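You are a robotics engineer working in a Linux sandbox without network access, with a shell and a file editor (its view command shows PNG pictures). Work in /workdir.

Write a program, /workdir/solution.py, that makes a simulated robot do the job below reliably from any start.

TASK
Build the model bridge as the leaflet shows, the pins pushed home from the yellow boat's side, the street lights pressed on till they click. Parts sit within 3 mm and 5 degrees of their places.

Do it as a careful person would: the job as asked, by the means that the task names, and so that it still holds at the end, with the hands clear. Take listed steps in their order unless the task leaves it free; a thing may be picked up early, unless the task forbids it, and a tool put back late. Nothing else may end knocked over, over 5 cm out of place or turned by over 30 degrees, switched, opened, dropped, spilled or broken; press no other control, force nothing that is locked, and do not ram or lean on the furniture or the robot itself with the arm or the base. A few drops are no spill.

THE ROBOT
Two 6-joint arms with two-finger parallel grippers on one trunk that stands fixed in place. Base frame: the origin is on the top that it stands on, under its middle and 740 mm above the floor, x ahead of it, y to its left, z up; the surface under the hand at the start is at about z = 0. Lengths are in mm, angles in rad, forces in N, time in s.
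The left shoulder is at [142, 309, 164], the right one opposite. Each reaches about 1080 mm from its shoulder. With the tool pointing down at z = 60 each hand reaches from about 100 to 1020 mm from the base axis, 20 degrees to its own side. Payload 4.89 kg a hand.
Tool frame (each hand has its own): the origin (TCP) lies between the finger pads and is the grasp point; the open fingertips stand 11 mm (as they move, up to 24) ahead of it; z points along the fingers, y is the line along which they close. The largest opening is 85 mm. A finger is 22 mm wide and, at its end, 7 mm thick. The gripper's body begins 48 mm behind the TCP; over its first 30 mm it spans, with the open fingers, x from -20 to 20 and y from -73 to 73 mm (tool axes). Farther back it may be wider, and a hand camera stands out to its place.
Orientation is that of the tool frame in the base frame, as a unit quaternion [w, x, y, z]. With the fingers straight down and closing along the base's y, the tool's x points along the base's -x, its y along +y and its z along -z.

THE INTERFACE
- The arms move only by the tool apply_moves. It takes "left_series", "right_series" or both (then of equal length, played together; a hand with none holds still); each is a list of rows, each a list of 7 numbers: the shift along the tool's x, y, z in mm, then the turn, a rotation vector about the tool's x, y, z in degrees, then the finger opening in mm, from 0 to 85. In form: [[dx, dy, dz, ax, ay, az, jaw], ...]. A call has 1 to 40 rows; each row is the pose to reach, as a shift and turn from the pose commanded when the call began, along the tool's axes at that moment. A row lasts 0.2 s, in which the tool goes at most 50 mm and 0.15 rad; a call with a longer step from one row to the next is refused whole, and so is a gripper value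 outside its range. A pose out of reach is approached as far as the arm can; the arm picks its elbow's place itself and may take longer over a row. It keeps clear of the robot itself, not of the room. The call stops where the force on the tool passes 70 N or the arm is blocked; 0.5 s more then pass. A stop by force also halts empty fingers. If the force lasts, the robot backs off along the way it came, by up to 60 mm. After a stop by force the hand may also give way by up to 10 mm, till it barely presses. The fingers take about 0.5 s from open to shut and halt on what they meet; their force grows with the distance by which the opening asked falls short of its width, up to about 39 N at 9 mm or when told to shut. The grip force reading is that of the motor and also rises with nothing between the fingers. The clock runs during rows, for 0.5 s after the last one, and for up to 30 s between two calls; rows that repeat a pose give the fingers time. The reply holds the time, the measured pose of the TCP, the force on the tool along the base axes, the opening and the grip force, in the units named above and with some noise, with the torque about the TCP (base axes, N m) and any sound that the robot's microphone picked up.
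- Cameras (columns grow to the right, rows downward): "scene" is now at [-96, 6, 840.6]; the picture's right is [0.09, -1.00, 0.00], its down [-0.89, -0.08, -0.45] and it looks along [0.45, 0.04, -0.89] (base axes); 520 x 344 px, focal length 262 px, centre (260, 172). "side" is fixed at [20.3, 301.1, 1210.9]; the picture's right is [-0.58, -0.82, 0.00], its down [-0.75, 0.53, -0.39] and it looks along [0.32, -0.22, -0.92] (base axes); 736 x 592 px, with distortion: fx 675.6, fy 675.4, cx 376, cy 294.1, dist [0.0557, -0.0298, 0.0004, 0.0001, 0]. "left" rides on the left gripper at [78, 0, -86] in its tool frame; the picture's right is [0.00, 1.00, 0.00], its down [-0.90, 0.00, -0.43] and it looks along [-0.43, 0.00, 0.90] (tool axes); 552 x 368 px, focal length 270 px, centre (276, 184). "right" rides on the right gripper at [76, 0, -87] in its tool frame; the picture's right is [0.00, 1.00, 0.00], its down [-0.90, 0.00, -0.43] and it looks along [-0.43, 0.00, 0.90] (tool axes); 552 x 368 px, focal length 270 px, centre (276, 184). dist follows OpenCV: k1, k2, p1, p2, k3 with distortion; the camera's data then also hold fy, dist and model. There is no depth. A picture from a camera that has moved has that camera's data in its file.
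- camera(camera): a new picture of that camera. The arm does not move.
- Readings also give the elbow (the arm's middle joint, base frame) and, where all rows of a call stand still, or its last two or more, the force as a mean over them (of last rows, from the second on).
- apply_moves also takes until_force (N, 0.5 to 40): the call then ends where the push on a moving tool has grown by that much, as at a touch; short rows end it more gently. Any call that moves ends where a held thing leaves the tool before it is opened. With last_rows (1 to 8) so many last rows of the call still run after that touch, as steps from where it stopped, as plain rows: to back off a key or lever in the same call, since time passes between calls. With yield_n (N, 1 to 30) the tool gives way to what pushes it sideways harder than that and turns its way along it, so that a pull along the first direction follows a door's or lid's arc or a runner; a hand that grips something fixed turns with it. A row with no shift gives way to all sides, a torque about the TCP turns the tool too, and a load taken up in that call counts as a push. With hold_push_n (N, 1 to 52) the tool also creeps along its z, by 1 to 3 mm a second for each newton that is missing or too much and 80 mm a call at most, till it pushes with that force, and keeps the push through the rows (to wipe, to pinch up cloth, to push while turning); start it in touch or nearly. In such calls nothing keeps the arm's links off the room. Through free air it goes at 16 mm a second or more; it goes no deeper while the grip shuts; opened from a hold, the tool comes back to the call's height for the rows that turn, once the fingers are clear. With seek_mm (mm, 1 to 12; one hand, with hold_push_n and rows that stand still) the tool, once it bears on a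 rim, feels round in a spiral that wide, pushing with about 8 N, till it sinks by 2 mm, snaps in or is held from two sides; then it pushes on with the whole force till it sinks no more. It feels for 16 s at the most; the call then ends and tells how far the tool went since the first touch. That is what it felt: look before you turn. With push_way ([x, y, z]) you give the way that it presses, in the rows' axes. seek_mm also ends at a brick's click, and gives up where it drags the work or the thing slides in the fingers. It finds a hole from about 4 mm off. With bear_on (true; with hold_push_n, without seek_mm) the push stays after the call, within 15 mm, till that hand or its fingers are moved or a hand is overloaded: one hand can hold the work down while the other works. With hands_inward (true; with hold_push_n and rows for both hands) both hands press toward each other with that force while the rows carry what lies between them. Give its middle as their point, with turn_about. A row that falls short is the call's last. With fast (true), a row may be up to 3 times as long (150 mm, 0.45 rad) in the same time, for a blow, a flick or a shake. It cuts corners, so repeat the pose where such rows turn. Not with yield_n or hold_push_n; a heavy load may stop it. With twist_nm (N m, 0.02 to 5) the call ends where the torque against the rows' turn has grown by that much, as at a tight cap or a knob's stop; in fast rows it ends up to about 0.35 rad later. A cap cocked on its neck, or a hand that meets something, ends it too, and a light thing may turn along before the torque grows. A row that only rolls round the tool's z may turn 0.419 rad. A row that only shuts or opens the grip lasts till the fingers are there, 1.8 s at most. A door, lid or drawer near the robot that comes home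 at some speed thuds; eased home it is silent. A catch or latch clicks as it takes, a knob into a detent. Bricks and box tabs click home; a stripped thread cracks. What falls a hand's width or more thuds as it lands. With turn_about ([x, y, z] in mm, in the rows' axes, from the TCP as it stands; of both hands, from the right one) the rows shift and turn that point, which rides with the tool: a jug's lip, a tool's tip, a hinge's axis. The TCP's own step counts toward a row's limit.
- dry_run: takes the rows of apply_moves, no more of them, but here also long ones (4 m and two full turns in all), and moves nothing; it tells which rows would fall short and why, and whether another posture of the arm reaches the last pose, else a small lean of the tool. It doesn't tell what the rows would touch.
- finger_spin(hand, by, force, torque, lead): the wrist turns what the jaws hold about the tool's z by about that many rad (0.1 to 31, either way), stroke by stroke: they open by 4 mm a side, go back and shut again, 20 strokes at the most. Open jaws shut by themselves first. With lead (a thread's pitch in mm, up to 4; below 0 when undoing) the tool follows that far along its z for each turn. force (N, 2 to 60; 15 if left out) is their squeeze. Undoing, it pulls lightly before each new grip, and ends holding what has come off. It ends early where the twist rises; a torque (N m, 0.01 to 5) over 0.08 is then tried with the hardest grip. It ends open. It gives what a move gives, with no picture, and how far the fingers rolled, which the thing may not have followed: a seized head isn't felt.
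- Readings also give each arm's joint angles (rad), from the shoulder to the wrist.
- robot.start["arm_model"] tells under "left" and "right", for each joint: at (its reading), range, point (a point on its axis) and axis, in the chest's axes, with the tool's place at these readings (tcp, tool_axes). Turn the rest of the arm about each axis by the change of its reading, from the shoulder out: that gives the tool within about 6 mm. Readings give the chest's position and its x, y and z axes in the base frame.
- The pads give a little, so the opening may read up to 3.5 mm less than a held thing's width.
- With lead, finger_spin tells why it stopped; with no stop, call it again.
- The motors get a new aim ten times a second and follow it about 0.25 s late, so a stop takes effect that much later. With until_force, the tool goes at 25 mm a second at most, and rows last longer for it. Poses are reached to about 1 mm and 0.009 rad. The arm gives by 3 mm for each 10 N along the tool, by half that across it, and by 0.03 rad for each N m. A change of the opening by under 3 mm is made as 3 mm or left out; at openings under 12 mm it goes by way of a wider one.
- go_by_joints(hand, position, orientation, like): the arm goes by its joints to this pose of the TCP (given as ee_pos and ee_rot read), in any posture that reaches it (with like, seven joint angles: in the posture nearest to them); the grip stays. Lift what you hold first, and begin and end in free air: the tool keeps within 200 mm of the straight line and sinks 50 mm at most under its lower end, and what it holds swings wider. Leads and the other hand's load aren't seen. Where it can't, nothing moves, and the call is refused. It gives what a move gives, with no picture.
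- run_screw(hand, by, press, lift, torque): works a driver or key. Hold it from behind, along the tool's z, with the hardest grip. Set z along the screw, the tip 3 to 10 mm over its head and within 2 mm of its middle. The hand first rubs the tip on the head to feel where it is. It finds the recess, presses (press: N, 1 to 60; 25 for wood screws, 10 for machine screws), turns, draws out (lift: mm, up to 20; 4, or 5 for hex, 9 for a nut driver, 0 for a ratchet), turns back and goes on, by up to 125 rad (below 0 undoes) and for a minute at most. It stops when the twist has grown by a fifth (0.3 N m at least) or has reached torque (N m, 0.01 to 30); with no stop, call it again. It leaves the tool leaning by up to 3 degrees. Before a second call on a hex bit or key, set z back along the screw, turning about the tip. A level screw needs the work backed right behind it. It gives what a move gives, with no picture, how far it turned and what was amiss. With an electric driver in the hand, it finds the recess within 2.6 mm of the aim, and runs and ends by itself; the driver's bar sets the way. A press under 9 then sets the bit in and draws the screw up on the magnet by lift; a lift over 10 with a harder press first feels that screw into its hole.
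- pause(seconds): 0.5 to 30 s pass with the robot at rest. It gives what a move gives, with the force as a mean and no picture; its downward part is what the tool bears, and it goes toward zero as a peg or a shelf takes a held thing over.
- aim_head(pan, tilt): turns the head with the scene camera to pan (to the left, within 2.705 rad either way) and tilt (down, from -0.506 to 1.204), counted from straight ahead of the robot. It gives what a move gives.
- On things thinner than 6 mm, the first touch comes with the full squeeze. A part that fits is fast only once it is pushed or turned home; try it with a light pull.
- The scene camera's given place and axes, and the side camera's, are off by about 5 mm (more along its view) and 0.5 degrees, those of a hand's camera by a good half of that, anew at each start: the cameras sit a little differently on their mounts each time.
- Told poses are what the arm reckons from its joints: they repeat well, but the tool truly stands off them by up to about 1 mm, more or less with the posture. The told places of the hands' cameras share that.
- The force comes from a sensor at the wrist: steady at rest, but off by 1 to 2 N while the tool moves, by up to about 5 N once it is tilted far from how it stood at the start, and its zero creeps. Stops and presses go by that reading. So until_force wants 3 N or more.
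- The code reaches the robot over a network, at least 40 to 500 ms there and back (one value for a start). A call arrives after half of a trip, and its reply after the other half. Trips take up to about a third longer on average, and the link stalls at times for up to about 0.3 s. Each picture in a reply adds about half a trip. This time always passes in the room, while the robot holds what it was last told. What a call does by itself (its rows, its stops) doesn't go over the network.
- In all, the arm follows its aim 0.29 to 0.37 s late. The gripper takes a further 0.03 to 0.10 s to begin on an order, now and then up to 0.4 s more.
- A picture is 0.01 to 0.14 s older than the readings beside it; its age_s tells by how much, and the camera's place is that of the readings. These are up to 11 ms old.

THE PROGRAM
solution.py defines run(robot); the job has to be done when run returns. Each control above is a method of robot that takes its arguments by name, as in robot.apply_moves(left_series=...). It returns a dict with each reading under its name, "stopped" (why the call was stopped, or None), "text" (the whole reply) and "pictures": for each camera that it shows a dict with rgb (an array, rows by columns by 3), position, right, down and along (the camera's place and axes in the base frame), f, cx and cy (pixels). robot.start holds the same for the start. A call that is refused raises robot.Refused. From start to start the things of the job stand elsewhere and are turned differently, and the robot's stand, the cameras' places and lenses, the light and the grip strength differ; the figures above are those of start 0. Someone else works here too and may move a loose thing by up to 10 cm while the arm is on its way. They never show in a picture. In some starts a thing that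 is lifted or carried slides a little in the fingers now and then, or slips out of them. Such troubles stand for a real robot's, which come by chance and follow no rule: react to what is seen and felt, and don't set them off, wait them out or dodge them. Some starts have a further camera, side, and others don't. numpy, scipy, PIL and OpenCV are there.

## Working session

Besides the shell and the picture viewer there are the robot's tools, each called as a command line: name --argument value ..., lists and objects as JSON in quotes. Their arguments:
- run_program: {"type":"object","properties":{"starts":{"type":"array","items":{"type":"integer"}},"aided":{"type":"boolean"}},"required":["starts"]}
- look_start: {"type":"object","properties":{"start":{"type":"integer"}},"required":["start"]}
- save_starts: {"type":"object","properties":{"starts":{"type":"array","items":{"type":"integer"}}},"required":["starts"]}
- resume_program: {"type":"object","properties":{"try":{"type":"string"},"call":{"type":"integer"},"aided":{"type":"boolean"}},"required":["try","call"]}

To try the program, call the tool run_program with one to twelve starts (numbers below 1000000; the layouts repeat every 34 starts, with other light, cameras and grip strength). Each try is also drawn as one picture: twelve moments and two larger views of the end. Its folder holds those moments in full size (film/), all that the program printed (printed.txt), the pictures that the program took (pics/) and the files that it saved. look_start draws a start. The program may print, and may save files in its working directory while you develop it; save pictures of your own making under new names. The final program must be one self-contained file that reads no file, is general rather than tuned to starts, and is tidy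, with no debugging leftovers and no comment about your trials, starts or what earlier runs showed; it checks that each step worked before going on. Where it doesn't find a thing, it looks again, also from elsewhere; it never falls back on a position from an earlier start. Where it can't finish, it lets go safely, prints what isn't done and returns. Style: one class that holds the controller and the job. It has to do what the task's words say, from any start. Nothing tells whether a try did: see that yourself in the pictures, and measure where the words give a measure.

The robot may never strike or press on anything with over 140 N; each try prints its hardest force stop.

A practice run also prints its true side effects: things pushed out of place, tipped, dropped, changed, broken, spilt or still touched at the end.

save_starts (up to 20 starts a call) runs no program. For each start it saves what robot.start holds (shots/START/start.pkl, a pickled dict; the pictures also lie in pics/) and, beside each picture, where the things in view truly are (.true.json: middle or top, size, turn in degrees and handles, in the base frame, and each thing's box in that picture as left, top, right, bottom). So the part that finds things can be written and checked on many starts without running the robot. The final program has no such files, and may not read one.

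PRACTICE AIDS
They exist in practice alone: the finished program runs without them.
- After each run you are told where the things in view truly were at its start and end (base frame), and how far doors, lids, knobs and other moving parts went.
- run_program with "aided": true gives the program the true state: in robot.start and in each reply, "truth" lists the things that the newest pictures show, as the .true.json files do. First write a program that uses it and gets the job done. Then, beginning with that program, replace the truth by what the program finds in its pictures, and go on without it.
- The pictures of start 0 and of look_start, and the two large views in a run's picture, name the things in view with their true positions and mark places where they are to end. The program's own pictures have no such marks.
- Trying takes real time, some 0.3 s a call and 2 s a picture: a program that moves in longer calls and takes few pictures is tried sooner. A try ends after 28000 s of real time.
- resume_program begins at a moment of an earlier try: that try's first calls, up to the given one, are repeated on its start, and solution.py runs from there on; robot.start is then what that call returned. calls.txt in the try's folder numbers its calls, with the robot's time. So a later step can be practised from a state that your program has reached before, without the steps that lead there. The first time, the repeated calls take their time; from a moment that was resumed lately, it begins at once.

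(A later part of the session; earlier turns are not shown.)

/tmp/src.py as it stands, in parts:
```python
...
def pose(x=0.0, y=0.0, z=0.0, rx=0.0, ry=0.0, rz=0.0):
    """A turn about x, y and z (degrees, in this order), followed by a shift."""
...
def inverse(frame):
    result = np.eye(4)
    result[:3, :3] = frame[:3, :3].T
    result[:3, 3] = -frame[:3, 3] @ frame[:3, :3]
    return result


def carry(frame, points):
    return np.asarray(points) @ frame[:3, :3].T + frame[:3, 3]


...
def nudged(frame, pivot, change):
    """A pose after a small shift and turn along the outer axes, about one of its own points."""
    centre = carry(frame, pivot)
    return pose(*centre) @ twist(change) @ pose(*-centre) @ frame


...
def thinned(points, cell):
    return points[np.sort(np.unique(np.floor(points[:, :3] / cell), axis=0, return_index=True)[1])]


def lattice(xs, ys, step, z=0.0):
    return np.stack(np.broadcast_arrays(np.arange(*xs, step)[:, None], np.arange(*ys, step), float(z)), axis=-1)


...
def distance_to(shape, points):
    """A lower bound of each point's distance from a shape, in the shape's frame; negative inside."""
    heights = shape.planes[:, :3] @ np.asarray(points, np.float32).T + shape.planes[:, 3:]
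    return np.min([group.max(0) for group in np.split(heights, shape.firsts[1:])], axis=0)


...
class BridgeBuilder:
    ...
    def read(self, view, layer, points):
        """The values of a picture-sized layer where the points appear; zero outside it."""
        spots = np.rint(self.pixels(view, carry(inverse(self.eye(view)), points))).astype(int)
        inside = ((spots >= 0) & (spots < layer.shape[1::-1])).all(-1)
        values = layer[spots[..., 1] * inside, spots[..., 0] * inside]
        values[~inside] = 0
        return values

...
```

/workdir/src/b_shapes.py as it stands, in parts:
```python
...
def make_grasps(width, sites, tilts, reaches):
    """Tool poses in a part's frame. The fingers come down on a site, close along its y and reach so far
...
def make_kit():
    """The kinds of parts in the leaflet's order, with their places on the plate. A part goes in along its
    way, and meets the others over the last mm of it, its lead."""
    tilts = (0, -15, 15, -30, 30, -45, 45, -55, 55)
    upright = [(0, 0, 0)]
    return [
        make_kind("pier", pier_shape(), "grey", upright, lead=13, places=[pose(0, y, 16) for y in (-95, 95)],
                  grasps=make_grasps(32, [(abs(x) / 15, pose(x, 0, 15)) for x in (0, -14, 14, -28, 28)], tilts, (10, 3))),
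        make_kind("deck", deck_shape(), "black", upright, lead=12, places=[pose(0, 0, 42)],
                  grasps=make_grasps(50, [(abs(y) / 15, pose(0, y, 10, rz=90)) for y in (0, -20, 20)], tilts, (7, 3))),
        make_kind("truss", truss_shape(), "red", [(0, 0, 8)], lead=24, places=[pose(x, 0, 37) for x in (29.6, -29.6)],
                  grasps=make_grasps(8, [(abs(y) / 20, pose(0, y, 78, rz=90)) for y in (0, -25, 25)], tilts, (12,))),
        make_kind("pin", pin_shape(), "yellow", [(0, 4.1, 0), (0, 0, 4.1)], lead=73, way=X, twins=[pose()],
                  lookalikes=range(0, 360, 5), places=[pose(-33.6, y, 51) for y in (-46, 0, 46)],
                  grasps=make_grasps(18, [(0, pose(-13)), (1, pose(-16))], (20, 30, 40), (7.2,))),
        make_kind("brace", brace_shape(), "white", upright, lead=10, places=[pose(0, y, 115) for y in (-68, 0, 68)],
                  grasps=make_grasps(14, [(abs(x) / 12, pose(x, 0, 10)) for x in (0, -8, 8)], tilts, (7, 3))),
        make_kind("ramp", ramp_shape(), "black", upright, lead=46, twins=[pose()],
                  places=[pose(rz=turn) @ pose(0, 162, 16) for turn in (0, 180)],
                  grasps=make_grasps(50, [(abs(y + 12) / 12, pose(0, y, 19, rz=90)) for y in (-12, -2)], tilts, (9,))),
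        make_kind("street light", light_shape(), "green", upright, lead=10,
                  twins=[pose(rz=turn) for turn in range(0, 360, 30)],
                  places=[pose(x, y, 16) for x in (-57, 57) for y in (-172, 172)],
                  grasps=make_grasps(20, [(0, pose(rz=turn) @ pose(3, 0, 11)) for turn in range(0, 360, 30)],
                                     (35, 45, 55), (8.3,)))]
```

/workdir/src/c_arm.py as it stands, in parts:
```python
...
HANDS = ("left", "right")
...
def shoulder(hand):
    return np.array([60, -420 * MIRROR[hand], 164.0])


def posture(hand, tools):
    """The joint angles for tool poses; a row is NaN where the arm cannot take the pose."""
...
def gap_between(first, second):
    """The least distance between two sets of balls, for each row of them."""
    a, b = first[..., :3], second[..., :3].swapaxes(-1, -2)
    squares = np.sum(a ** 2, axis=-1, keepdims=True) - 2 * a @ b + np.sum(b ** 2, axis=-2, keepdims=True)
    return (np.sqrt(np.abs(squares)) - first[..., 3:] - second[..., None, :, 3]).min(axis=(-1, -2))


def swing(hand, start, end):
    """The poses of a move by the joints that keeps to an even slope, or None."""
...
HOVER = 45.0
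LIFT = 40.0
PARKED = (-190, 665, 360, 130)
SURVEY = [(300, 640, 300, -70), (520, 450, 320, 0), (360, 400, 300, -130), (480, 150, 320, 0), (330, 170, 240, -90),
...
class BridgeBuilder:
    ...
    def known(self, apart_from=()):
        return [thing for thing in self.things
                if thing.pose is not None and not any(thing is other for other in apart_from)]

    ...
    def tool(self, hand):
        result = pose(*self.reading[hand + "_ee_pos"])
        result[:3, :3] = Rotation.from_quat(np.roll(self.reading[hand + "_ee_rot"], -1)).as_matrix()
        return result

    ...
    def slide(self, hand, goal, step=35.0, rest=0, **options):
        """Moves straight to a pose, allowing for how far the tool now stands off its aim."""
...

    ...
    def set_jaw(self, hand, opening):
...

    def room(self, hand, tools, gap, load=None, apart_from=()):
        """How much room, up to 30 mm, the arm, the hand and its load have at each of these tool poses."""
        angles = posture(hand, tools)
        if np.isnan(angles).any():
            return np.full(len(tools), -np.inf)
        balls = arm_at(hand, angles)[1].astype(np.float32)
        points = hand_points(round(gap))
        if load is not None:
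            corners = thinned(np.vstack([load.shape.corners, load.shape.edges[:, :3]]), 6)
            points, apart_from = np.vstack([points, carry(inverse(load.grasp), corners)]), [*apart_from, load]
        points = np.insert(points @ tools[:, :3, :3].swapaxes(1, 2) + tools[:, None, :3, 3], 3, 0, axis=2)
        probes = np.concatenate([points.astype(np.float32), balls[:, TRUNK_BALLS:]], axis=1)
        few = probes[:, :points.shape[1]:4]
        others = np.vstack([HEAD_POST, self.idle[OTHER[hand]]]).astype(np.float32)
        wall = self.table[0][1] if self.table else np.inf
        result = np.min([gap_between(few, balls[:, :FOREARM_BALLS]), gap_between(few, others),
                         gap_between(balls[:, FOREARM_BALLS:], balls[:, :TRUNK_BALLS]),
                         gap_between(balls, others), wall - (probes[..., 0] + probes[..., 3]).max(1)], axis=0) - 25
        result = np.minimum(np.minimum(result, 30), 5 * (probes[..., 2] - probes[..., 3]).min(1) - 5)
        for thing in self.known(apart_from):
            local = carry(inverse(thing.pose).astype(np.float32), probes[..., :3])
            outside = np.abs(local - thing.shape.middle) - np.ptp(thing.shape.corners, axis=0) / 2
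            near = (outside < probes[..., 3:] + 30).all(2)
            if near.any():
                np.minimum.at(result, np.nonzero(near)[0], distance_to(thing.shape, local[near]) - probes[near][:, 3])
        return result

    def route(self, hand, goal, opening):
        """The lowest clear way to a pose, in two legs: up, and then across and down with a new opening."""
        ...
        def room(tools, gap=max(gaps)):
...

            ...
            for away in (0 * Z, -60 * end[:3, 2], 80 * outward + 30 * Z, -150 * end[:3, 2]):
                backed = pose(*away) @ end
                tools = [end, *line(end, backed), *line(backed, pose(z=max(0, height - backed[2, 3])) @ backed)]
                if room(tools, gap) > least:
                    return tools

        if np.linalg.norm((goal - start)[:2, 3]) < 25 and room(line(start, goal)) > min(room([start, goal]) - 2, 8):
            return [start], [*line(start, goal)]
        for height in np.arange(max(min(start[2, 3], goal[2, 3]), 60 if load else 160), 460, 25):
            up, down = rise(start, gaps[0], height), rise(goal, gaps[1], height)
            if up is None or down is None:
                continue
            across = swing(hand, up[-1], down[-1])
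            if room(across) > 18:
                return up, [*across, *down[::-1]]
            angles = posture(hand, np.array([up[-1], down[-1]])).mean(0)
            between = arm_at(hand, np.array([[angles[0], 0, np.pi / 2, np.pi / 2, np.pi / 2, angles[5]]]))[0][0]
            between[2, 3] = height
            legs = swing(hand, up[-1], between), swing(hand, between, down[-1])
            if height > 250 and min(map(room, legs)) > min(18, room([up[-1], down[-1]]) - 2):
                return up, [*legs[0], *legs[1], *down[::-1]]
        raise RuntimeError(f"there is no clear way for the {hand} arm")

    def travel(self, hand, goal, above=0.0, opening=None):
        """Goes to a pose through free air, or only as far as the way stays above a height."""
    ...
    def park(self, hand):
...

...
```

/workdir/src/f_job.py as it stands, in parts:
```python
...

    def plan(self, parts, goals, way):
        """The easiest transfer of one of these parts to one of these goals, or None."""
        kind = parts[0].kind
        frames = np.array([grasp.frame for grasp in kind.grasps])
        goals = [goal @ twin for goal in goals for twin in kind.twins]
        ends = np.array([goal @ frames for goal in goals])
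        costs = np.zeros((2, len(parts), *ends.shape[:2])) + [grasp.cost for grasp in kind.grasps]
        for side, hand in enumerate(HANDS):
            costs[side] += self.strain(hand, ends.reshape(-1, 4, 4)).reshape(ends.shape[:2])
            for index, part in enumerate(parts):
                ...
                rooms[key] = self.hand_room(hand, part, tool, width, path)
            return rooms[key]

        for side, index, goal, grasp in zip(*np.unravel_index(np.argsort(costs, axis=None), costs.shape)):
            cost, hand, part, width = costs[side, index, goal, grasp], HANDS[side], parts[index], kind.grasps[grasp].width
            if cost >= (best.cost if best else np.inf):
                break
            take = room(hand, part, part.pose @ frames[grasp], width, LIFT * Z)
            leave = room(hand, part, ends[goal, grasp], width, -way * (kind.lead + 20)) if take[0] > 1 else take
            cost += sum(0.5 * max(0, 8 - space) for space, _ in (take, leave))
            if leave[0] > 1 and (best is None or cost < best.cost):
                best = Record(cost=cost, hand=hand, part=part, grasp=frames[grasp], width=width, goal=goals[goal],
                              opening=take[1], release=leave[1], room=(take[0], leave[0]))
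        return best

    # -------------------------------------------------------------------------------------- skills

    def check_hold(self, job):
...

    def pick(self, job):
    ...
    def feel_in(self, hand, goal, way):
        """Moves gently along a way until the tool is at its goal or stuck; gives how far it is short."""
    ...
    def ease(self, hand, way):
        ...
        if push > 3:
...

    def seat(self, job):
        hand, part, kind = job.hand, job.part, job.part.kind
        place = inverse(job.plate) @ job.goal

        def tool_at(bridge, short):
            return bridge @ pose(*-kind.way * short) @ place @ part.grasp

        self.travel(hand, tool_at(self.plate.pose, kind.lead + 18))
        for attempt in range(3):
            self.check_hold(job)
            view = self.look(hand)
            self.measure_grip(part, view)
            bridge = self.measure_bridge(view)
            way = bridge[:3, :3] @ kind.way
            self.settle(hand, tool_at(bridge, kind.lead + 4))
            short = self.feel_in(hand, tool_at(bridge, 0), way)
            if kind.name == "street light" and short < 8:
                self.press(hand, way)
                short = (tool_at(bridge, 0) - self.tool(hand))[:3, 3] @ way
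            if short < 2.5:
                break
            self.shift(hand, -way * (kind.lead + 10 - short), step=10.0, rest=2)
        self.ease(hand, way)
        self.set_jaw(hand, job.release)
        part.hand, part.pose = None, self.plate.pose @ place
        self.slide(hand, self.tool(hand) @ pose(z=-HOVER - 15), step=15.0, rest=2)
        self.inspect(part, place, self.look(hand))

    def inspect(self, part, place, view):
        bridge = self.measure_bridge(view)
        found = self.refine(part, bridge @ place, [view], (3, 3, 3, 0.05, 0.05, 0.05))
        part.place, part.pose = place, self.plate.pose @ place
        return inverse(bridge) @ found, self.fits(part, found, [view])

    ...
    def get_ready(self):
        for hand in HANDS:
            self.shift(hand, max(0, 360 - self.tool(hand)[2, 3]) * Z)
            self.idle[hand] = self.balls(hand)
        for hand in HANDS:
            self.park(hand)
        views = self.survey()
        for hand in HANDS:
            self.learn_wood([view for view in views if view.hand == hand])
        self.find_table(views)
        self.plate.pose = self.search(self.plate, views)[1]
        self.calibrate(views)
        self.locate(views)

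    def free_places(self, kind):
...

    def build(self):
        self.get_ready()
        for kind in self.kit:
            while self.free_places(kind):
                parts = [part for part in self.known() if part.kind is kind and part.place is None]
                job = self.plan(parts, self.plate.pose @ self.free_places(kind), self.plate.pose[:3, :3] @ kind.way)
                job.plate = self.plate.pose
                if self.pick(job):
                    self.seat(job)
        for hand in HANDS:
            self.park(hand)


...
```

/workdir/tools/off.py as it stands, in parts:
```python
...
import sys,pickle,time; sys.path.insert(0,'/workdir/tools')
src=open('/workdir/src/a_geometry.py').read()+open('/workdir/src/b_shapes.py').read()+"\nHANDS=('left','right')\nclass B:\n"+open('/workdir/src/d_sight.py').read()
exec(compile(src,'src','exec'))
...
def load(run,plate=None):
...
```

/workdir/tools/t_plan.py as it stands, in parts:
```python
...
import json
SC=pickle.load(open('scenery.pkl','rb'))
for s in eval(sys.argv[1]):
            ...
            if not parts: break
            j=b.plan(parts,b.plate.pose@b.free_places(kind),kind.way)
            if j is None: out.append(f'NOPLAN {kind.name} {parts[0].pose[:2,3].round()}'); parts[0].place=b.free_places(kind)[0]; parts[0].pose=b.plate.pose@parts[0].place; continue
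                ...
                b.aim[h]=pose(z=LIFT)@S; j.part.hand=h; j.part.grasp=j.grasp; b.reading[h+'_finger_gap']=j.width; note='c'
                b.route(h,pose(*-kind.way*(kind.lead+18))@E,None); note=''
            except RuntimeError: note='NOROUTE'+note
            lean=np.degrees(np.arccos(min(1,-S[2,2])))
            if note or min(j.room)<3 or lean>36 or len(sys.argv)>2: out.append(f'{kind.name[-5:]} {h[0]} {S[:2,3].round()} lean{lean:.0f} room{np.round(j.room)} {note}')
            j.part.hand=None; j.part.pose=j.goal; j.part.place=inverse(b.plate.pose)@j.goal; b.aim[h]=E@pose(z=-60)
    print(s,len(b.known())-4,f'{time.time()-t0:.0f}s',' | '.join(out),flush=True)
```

View /workdir/v/a.png

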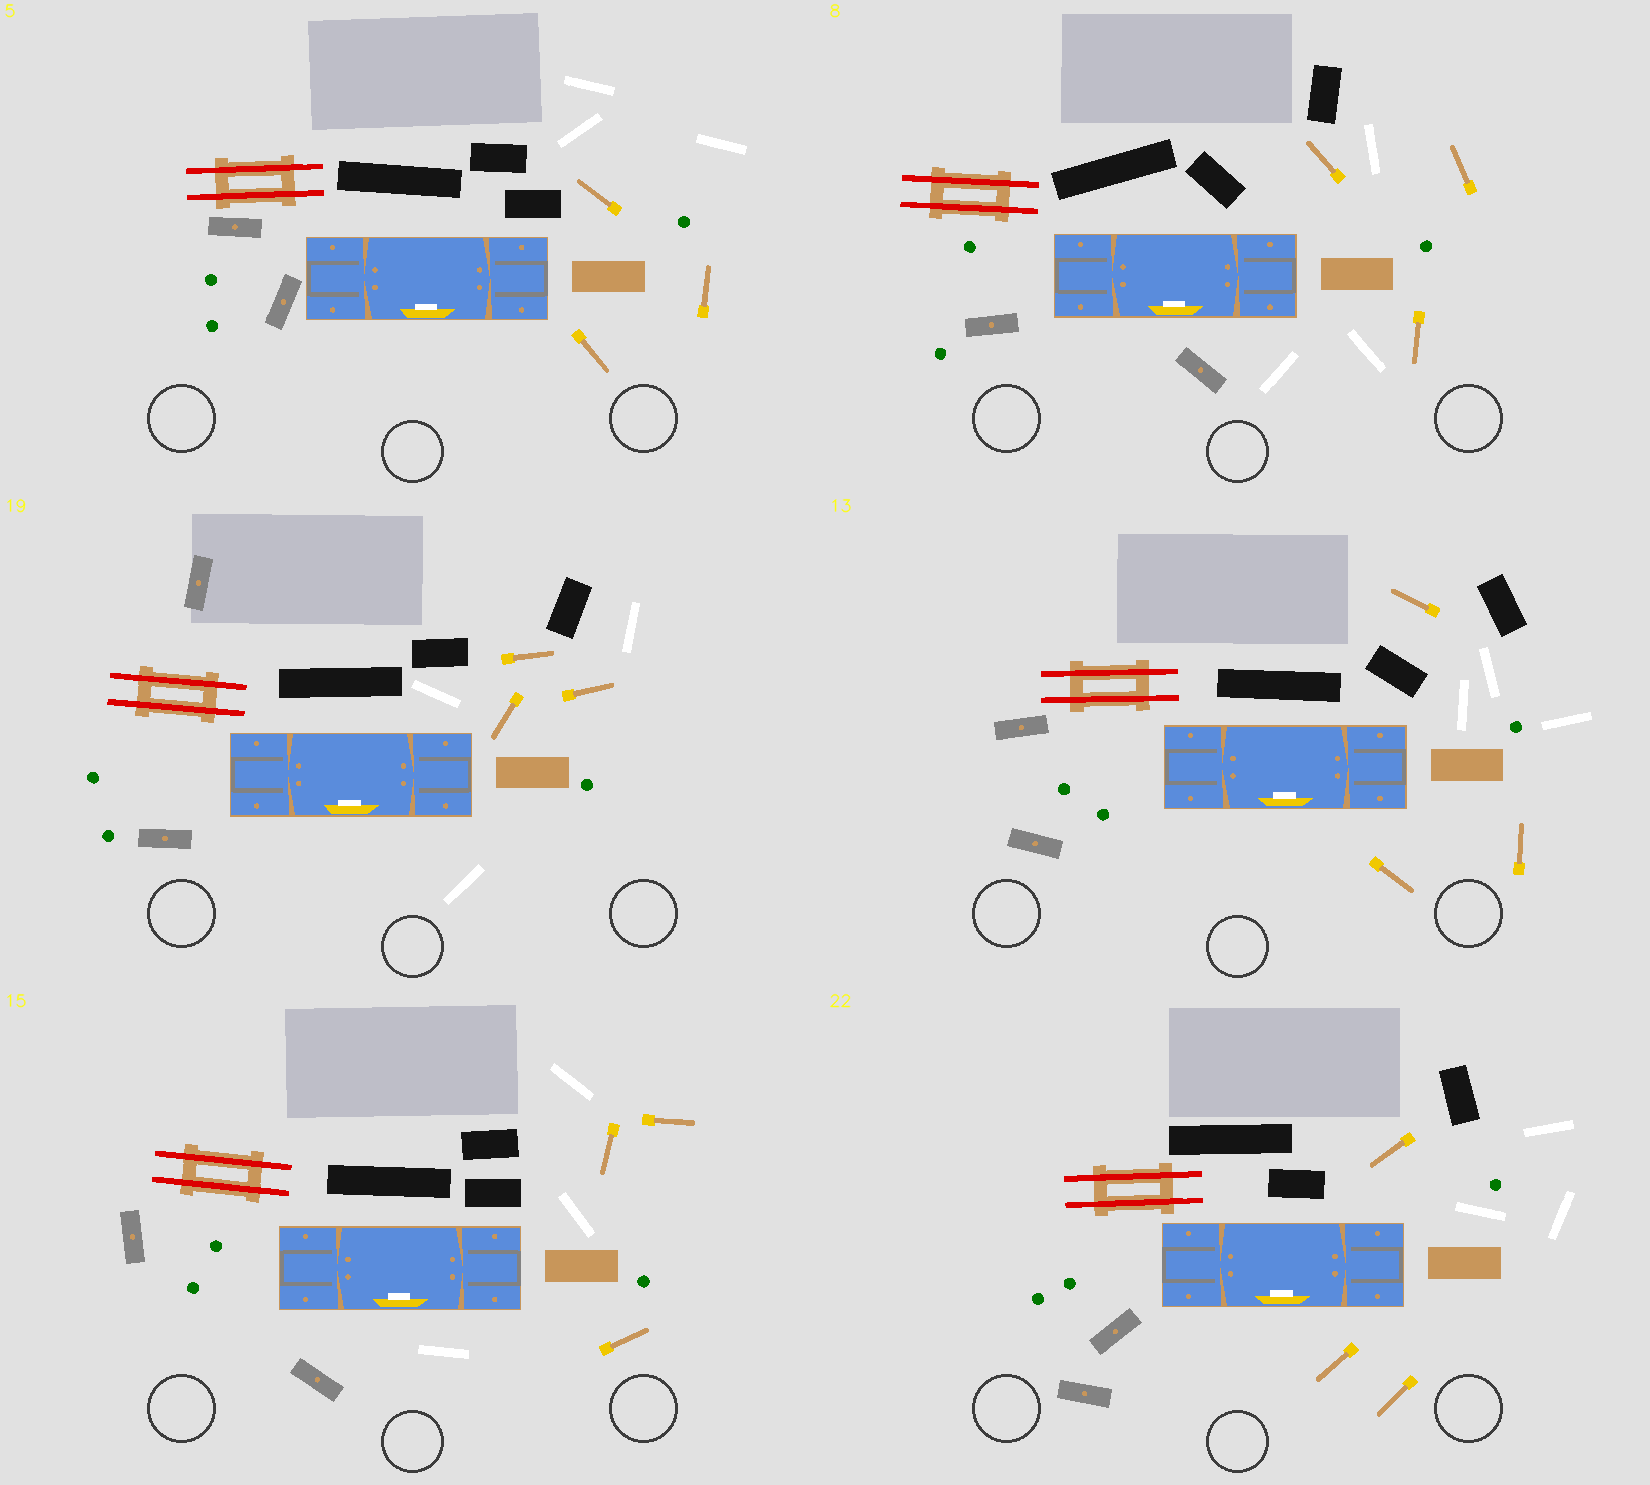

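```bash
cd /workdir; python - <<'E'
import pickle
SC=pickle.load(open('scenery.pkl','rb'))
for s in (19,24): SC[s][1][1,3]=115
pickle.dump(SC,open('scenery.pkl','wb'))
s=open('src/b_shapes.py').read()
s=s.replace("for x in (0, -14, 14, -28, 28)], tilts, (10, 3))),","""for x in (0, -14, 14, -28, 28)], tilts, (10, 3))
                  + make_grasps(13, [(4, pose(x, 0, 40, rz=90)) for x in (-40.6, 40.6)], tilts[:5], (11,))),""")
s=s.replace("[(0, pose(-13)), (1, pose(-16))], (20, 30, 40), (7.2,))","[(0, pose(-15))], (20, 30, 40), (7.2,))\n                  + make_grasps(18, [(0, pose(-10))], tilts[:5] + (-45, -55), (7.2,))")
open('src/b_shapes.py','w').write(s)
s=open('src/c_arm.py').read()
s=s.replace("PARKED = (-190, 665, 360, 130)","PARKED = (-240, 685, 470, 130)")
a=s.index("            angles = posture(hand, np.array([up[-1], down[-1]])).mean(0)"); e=s.index('        raise RuntimeError(f"there is no clear way')
s=s[:a]+'''        trees = [[start]], [[goal]]
        for attempt in range(600):
            tree, other = trees[attempt % 2], trees[1 - attempt % 2]
            branch, meeting = (side[-1 - int(self.chance.exponential(4)) % len(side)] for side in (tree, other))
            change = self.chance.normal((0, 0, 0.2 * (380 - branch[-1][2, 3]), 0, 0, 0), (55, 55, 40, 0.15, 0.15, 0.3))
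            leg = swing(hand, branch[-1], nudged(branch[-1], 0 * Z, change))
            if room(leg) > min(room(branch[-1:]) - 0.5, 14):
                tree.append([*branch, *leg])
                link = swing(hand, leg[-1], meeting[-1])
                if room(link) > 14:
                    return [start], [*tree[-1], *link, *meeting[::-1]][::-1 if attempt % 2 else 1]
'''+s[e:]
s=s.replace("""gap_between(balls, others), wall - (probes[..., 0] + probes[..., 3]).max(1)], axis=0) - 25""","""gap_between(balls, others), wall - (probes[..., 0] + probes[..., 3]).max(1),
                         SIDEWAYS - (abs(probes[..., 1]) + probes[..., 3]).max(1)], axis=0) - 25""").replace("HOVER = ","SIDEWAYS = 1080.0\nHOVER = ",1)
s=s.replace("60 if load else 160), 460, 25)","60 if load else 160), 480, 25)")
open('src/c_arm.py','w').write(s)
s=open('src/f_job.py').read()
s=s.replace("def plan(self, parts, goals, way):","def plan(self, parts, goals, path):").replace("-way * (kind.lead + 20)) if take","path) if take").replace("to one of these goals, or None","to one of these goals, reached along a path; or None").replace("room=(take[0], leave[0]))","room=(take[0], leave[0]), place=None)")
s=s.replace('''    # -------------------------------------------------------------------------------------- skills
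''','''    def plan_fitting(self, parts):
        kind, plate = parts[0].kind, self.plate.pose
        job = self.plan(parts, plate @ self.free_places(kind), plate[:3, :3] @ kind.way * -(kind.lead + 20))
        if job:
            job.place = inverse(plate) @ job.goal
        return job

    def free_spots(self, part):
        """A few spots on the table, in easy reach, with the most space for setting a part down."""
        spots = lattice((130, 620), np.add(self.table[1], (110, -110)), 20, 5).reshape(-1, 3)
        space = np.min([distance_to(thing.shape, carry(inverse(thing.pose), spots)) for thing in self.known([part])]
                       + [np.linalg.norm((spots - shoulder(hand))[:, :2], axis=1) - 200 for hand in HANDS]
                       + [np.linalg.norm(spots, axis=1) - 90], axis=0)
        merit = np.minimum(space, part.shape.radius + 45) - 0.03 * np.linalg.norm(spots - part.pose[:3, 3], axis=1)
        for _ in range(3):
            spot = spots[merit.argmax()]
            merit[np.linalg.norm(spots - spot, axis=1) < 120] = -np.inf
            yield pose(*spot[:2])

    def resting_places(self, part, rests):
        outline = thinned(np.vstack([part.shape.corners, part.shape.edges[:, :3], part.shape.skin[:, :3]]), 8)
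        frames = [spot @ pose(rz=turn) @ rest for spot in self.free_spots(part) for turn in range(0, 360, 45)
                  for rest in rests]
        return [frame for frame in frames if all(
            distance_to(thing.shape, carry(inverse(thing.pose) @ frame, outline)).min() > 10 for thing in self.known([part]))]

    def plan_detour(self, part):
        """A transfer to a free spot from which a part is easy to fit, or None."""
        start, onward = part.pose, []
        for part.pose in self.resting_places(part, part.kind.rests[:1]):
            job = self.plan_fitting([part])
            onward += [(job.cost, part.pose)] if job else []
        part.pose = start
        goals = [frame for cost, frame in onward if cost < min(cost for cost, _ in onward) + 1.5]
        return self.plan([part], goals, LIFT * Z) if goals else None

    def next_job(self, parts):
        job = self.plan_fitting(parts)
        if job is None or min(job.room) < 2:
            detours = [detour for detour in map(self.plan_detour, parts)
                       if detour and (job is None or min(detour.room) > 3)]
            return min(detours, key=lambda detour: detour.cost, default=job)
        return job

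    # -------------------------------------------------------------------------------------- skills
''')
s=s.replace("        place = inverse(job.plate) @ job.goal\n","        place = job.place\n")
s=s.replace('''    def inspect(''','''    def set_down(self, job):
        hand, part = job.hand, job.part
        self.travel(hand, pose(z=25) @ job.goal @ part.grasp)
        self.check_hold(job)
        self.feel_in(hand, job.goal @ part.grasp, -Z)
        self.ease(hand, -Z)
        self.set_jaw(hand, job.release)
        part.hand, part.pose = None, self.tool(hand) @ inverse(part.grasp)
        part.pose = pose(*(part.pose - job.goal)[:2, 3]) @ job.goal
        self.slide(hand, self.tool(hand) @ pose(z=-HOVER - 15), step=15.0)

    def inspect(''')
a=s.index("                job = self.plan(parts, self.plate.pose"); e=s.index("        for hand in HANDS:\n            self.park(hand)\n\n\ndef run")
s=s[:a]+'''                job = self.next_job(parts)
                if self.pick(job):
                    self.set_down(job) if job.place is None else self.seat(job)
'''+s[e:]
open('src/f_job.py','w').write(s)
s=open('tools/t_plan.py').read()
s=s.replace("b.plan(parts,b.plate.pose@b.free_places(kind),kind.way)","b.next_job(parts)").replace("j.part.place=inverse(b.plate.pose)@j.goal","j.part.place=j.place").replace("b.route(h,pose(*-kind.way*(kind.lead+18))@E,None); note=''","b.route(h,pose(*-kind.way*(kind.lead+18))@E if j.place is not None else pose(z=25)@E,None); note='' if j.place is not None else f'DETOUR{E[:2,3].round()}'").replace("min(j.room)<3","min(j.room)<2.5")
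open('tools/t_plan.py','w').write(s)
E
export OMP_NUM_THREADS=1 OPENBLAS_NUM_THREADS=1; (python tools/t_plan.py "range(0,34,2)" > /tmp/p0 2>&1 & python tools/t_plan.py "range(1,34,2)" > /tmp/p1 2>&1; wait); sort -n /tmp/p0 /tmp/p1
```

```text
0 16 32s 
1 16 29s pin r [ 378. -379.] lean16 room[1. 3.]  | brace r [ 448. -157.] lean15 room[ 2. 12.] 
2 16 21s pin r [ 219. -480.] lean16 room[ 8. 12.] DETOUR[ 119. -139.]
3 16 19s 
4 16 16s 
5 16 19s pin r [ 260. -529.] lean19 room[4. 4.] DETOUR[ 330. -523.]
6 16 15s 
7 16 20s 
8 16 20s NOPLAN ramp [ 649. -158.]
9 16 14s 
10 16 15s 
11 16 14s pin l [ 259. -280.] lean40 room[7. 6.] 
12 16 14s 
13 16 19s pin r [ 153. -513.] lean34 room[4. 4.] DETOUR[ 281. -586.]
14 16 28s 
15 16 20s pin l [ 160. -335.] lean36 room[6. 9.] DETOUR[111. 132.]
16 16 14s 
17 16 38s NOPLAN pin [ 247. -361.] | NOPLAN pin [ 221. -549.]
18 16 26s pin r [120. -75.] lean11 room[ 5. 11.] DETOUR[ 130. -127.]
19 16 15s 
20 16 19s pin r [ 259. -441.] lean16 room[ 4. 12.] DETOUR[ 502. -525.]
21 16 16s 
22 16 22s pin l [  97. -305.] lean34 room[2. 4.] DETOUR[ 130. -120.]
23 16 12s 
24 16 23s pin r [ 298. -146.] lean40 room[7. 6.]  | pin r [ 268. -386.] lean19 room[4. 4.] DETOUR[ 330. -372.]
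25 16 42s pin l [ 265. -170.] lean40 room[7. 6.]  | pin r [ 409. -210.] lean11 room[ 4. 11.] DETOUR[ 607. -379.] | pin r [ 238. -378.] lean19 room[4. 4.] DETOUR[ 350. -375.]
26 16 25s pin r [ 380. -366.] lean11 room[ 4. 11.] DETOUR[ 146. -135.]
27 16 34s NOPLAN pin [ 185. -290.] | NOPLAN pin [ 478. -509.]
28 16 24s pin r [ 171. -296.] lean19 room[4. 4.] DETOUR[ 136. -133.]
29 16 23s 
30 16 14s 
31 16 13s 
32 16 13s 
33 16 12s 
```

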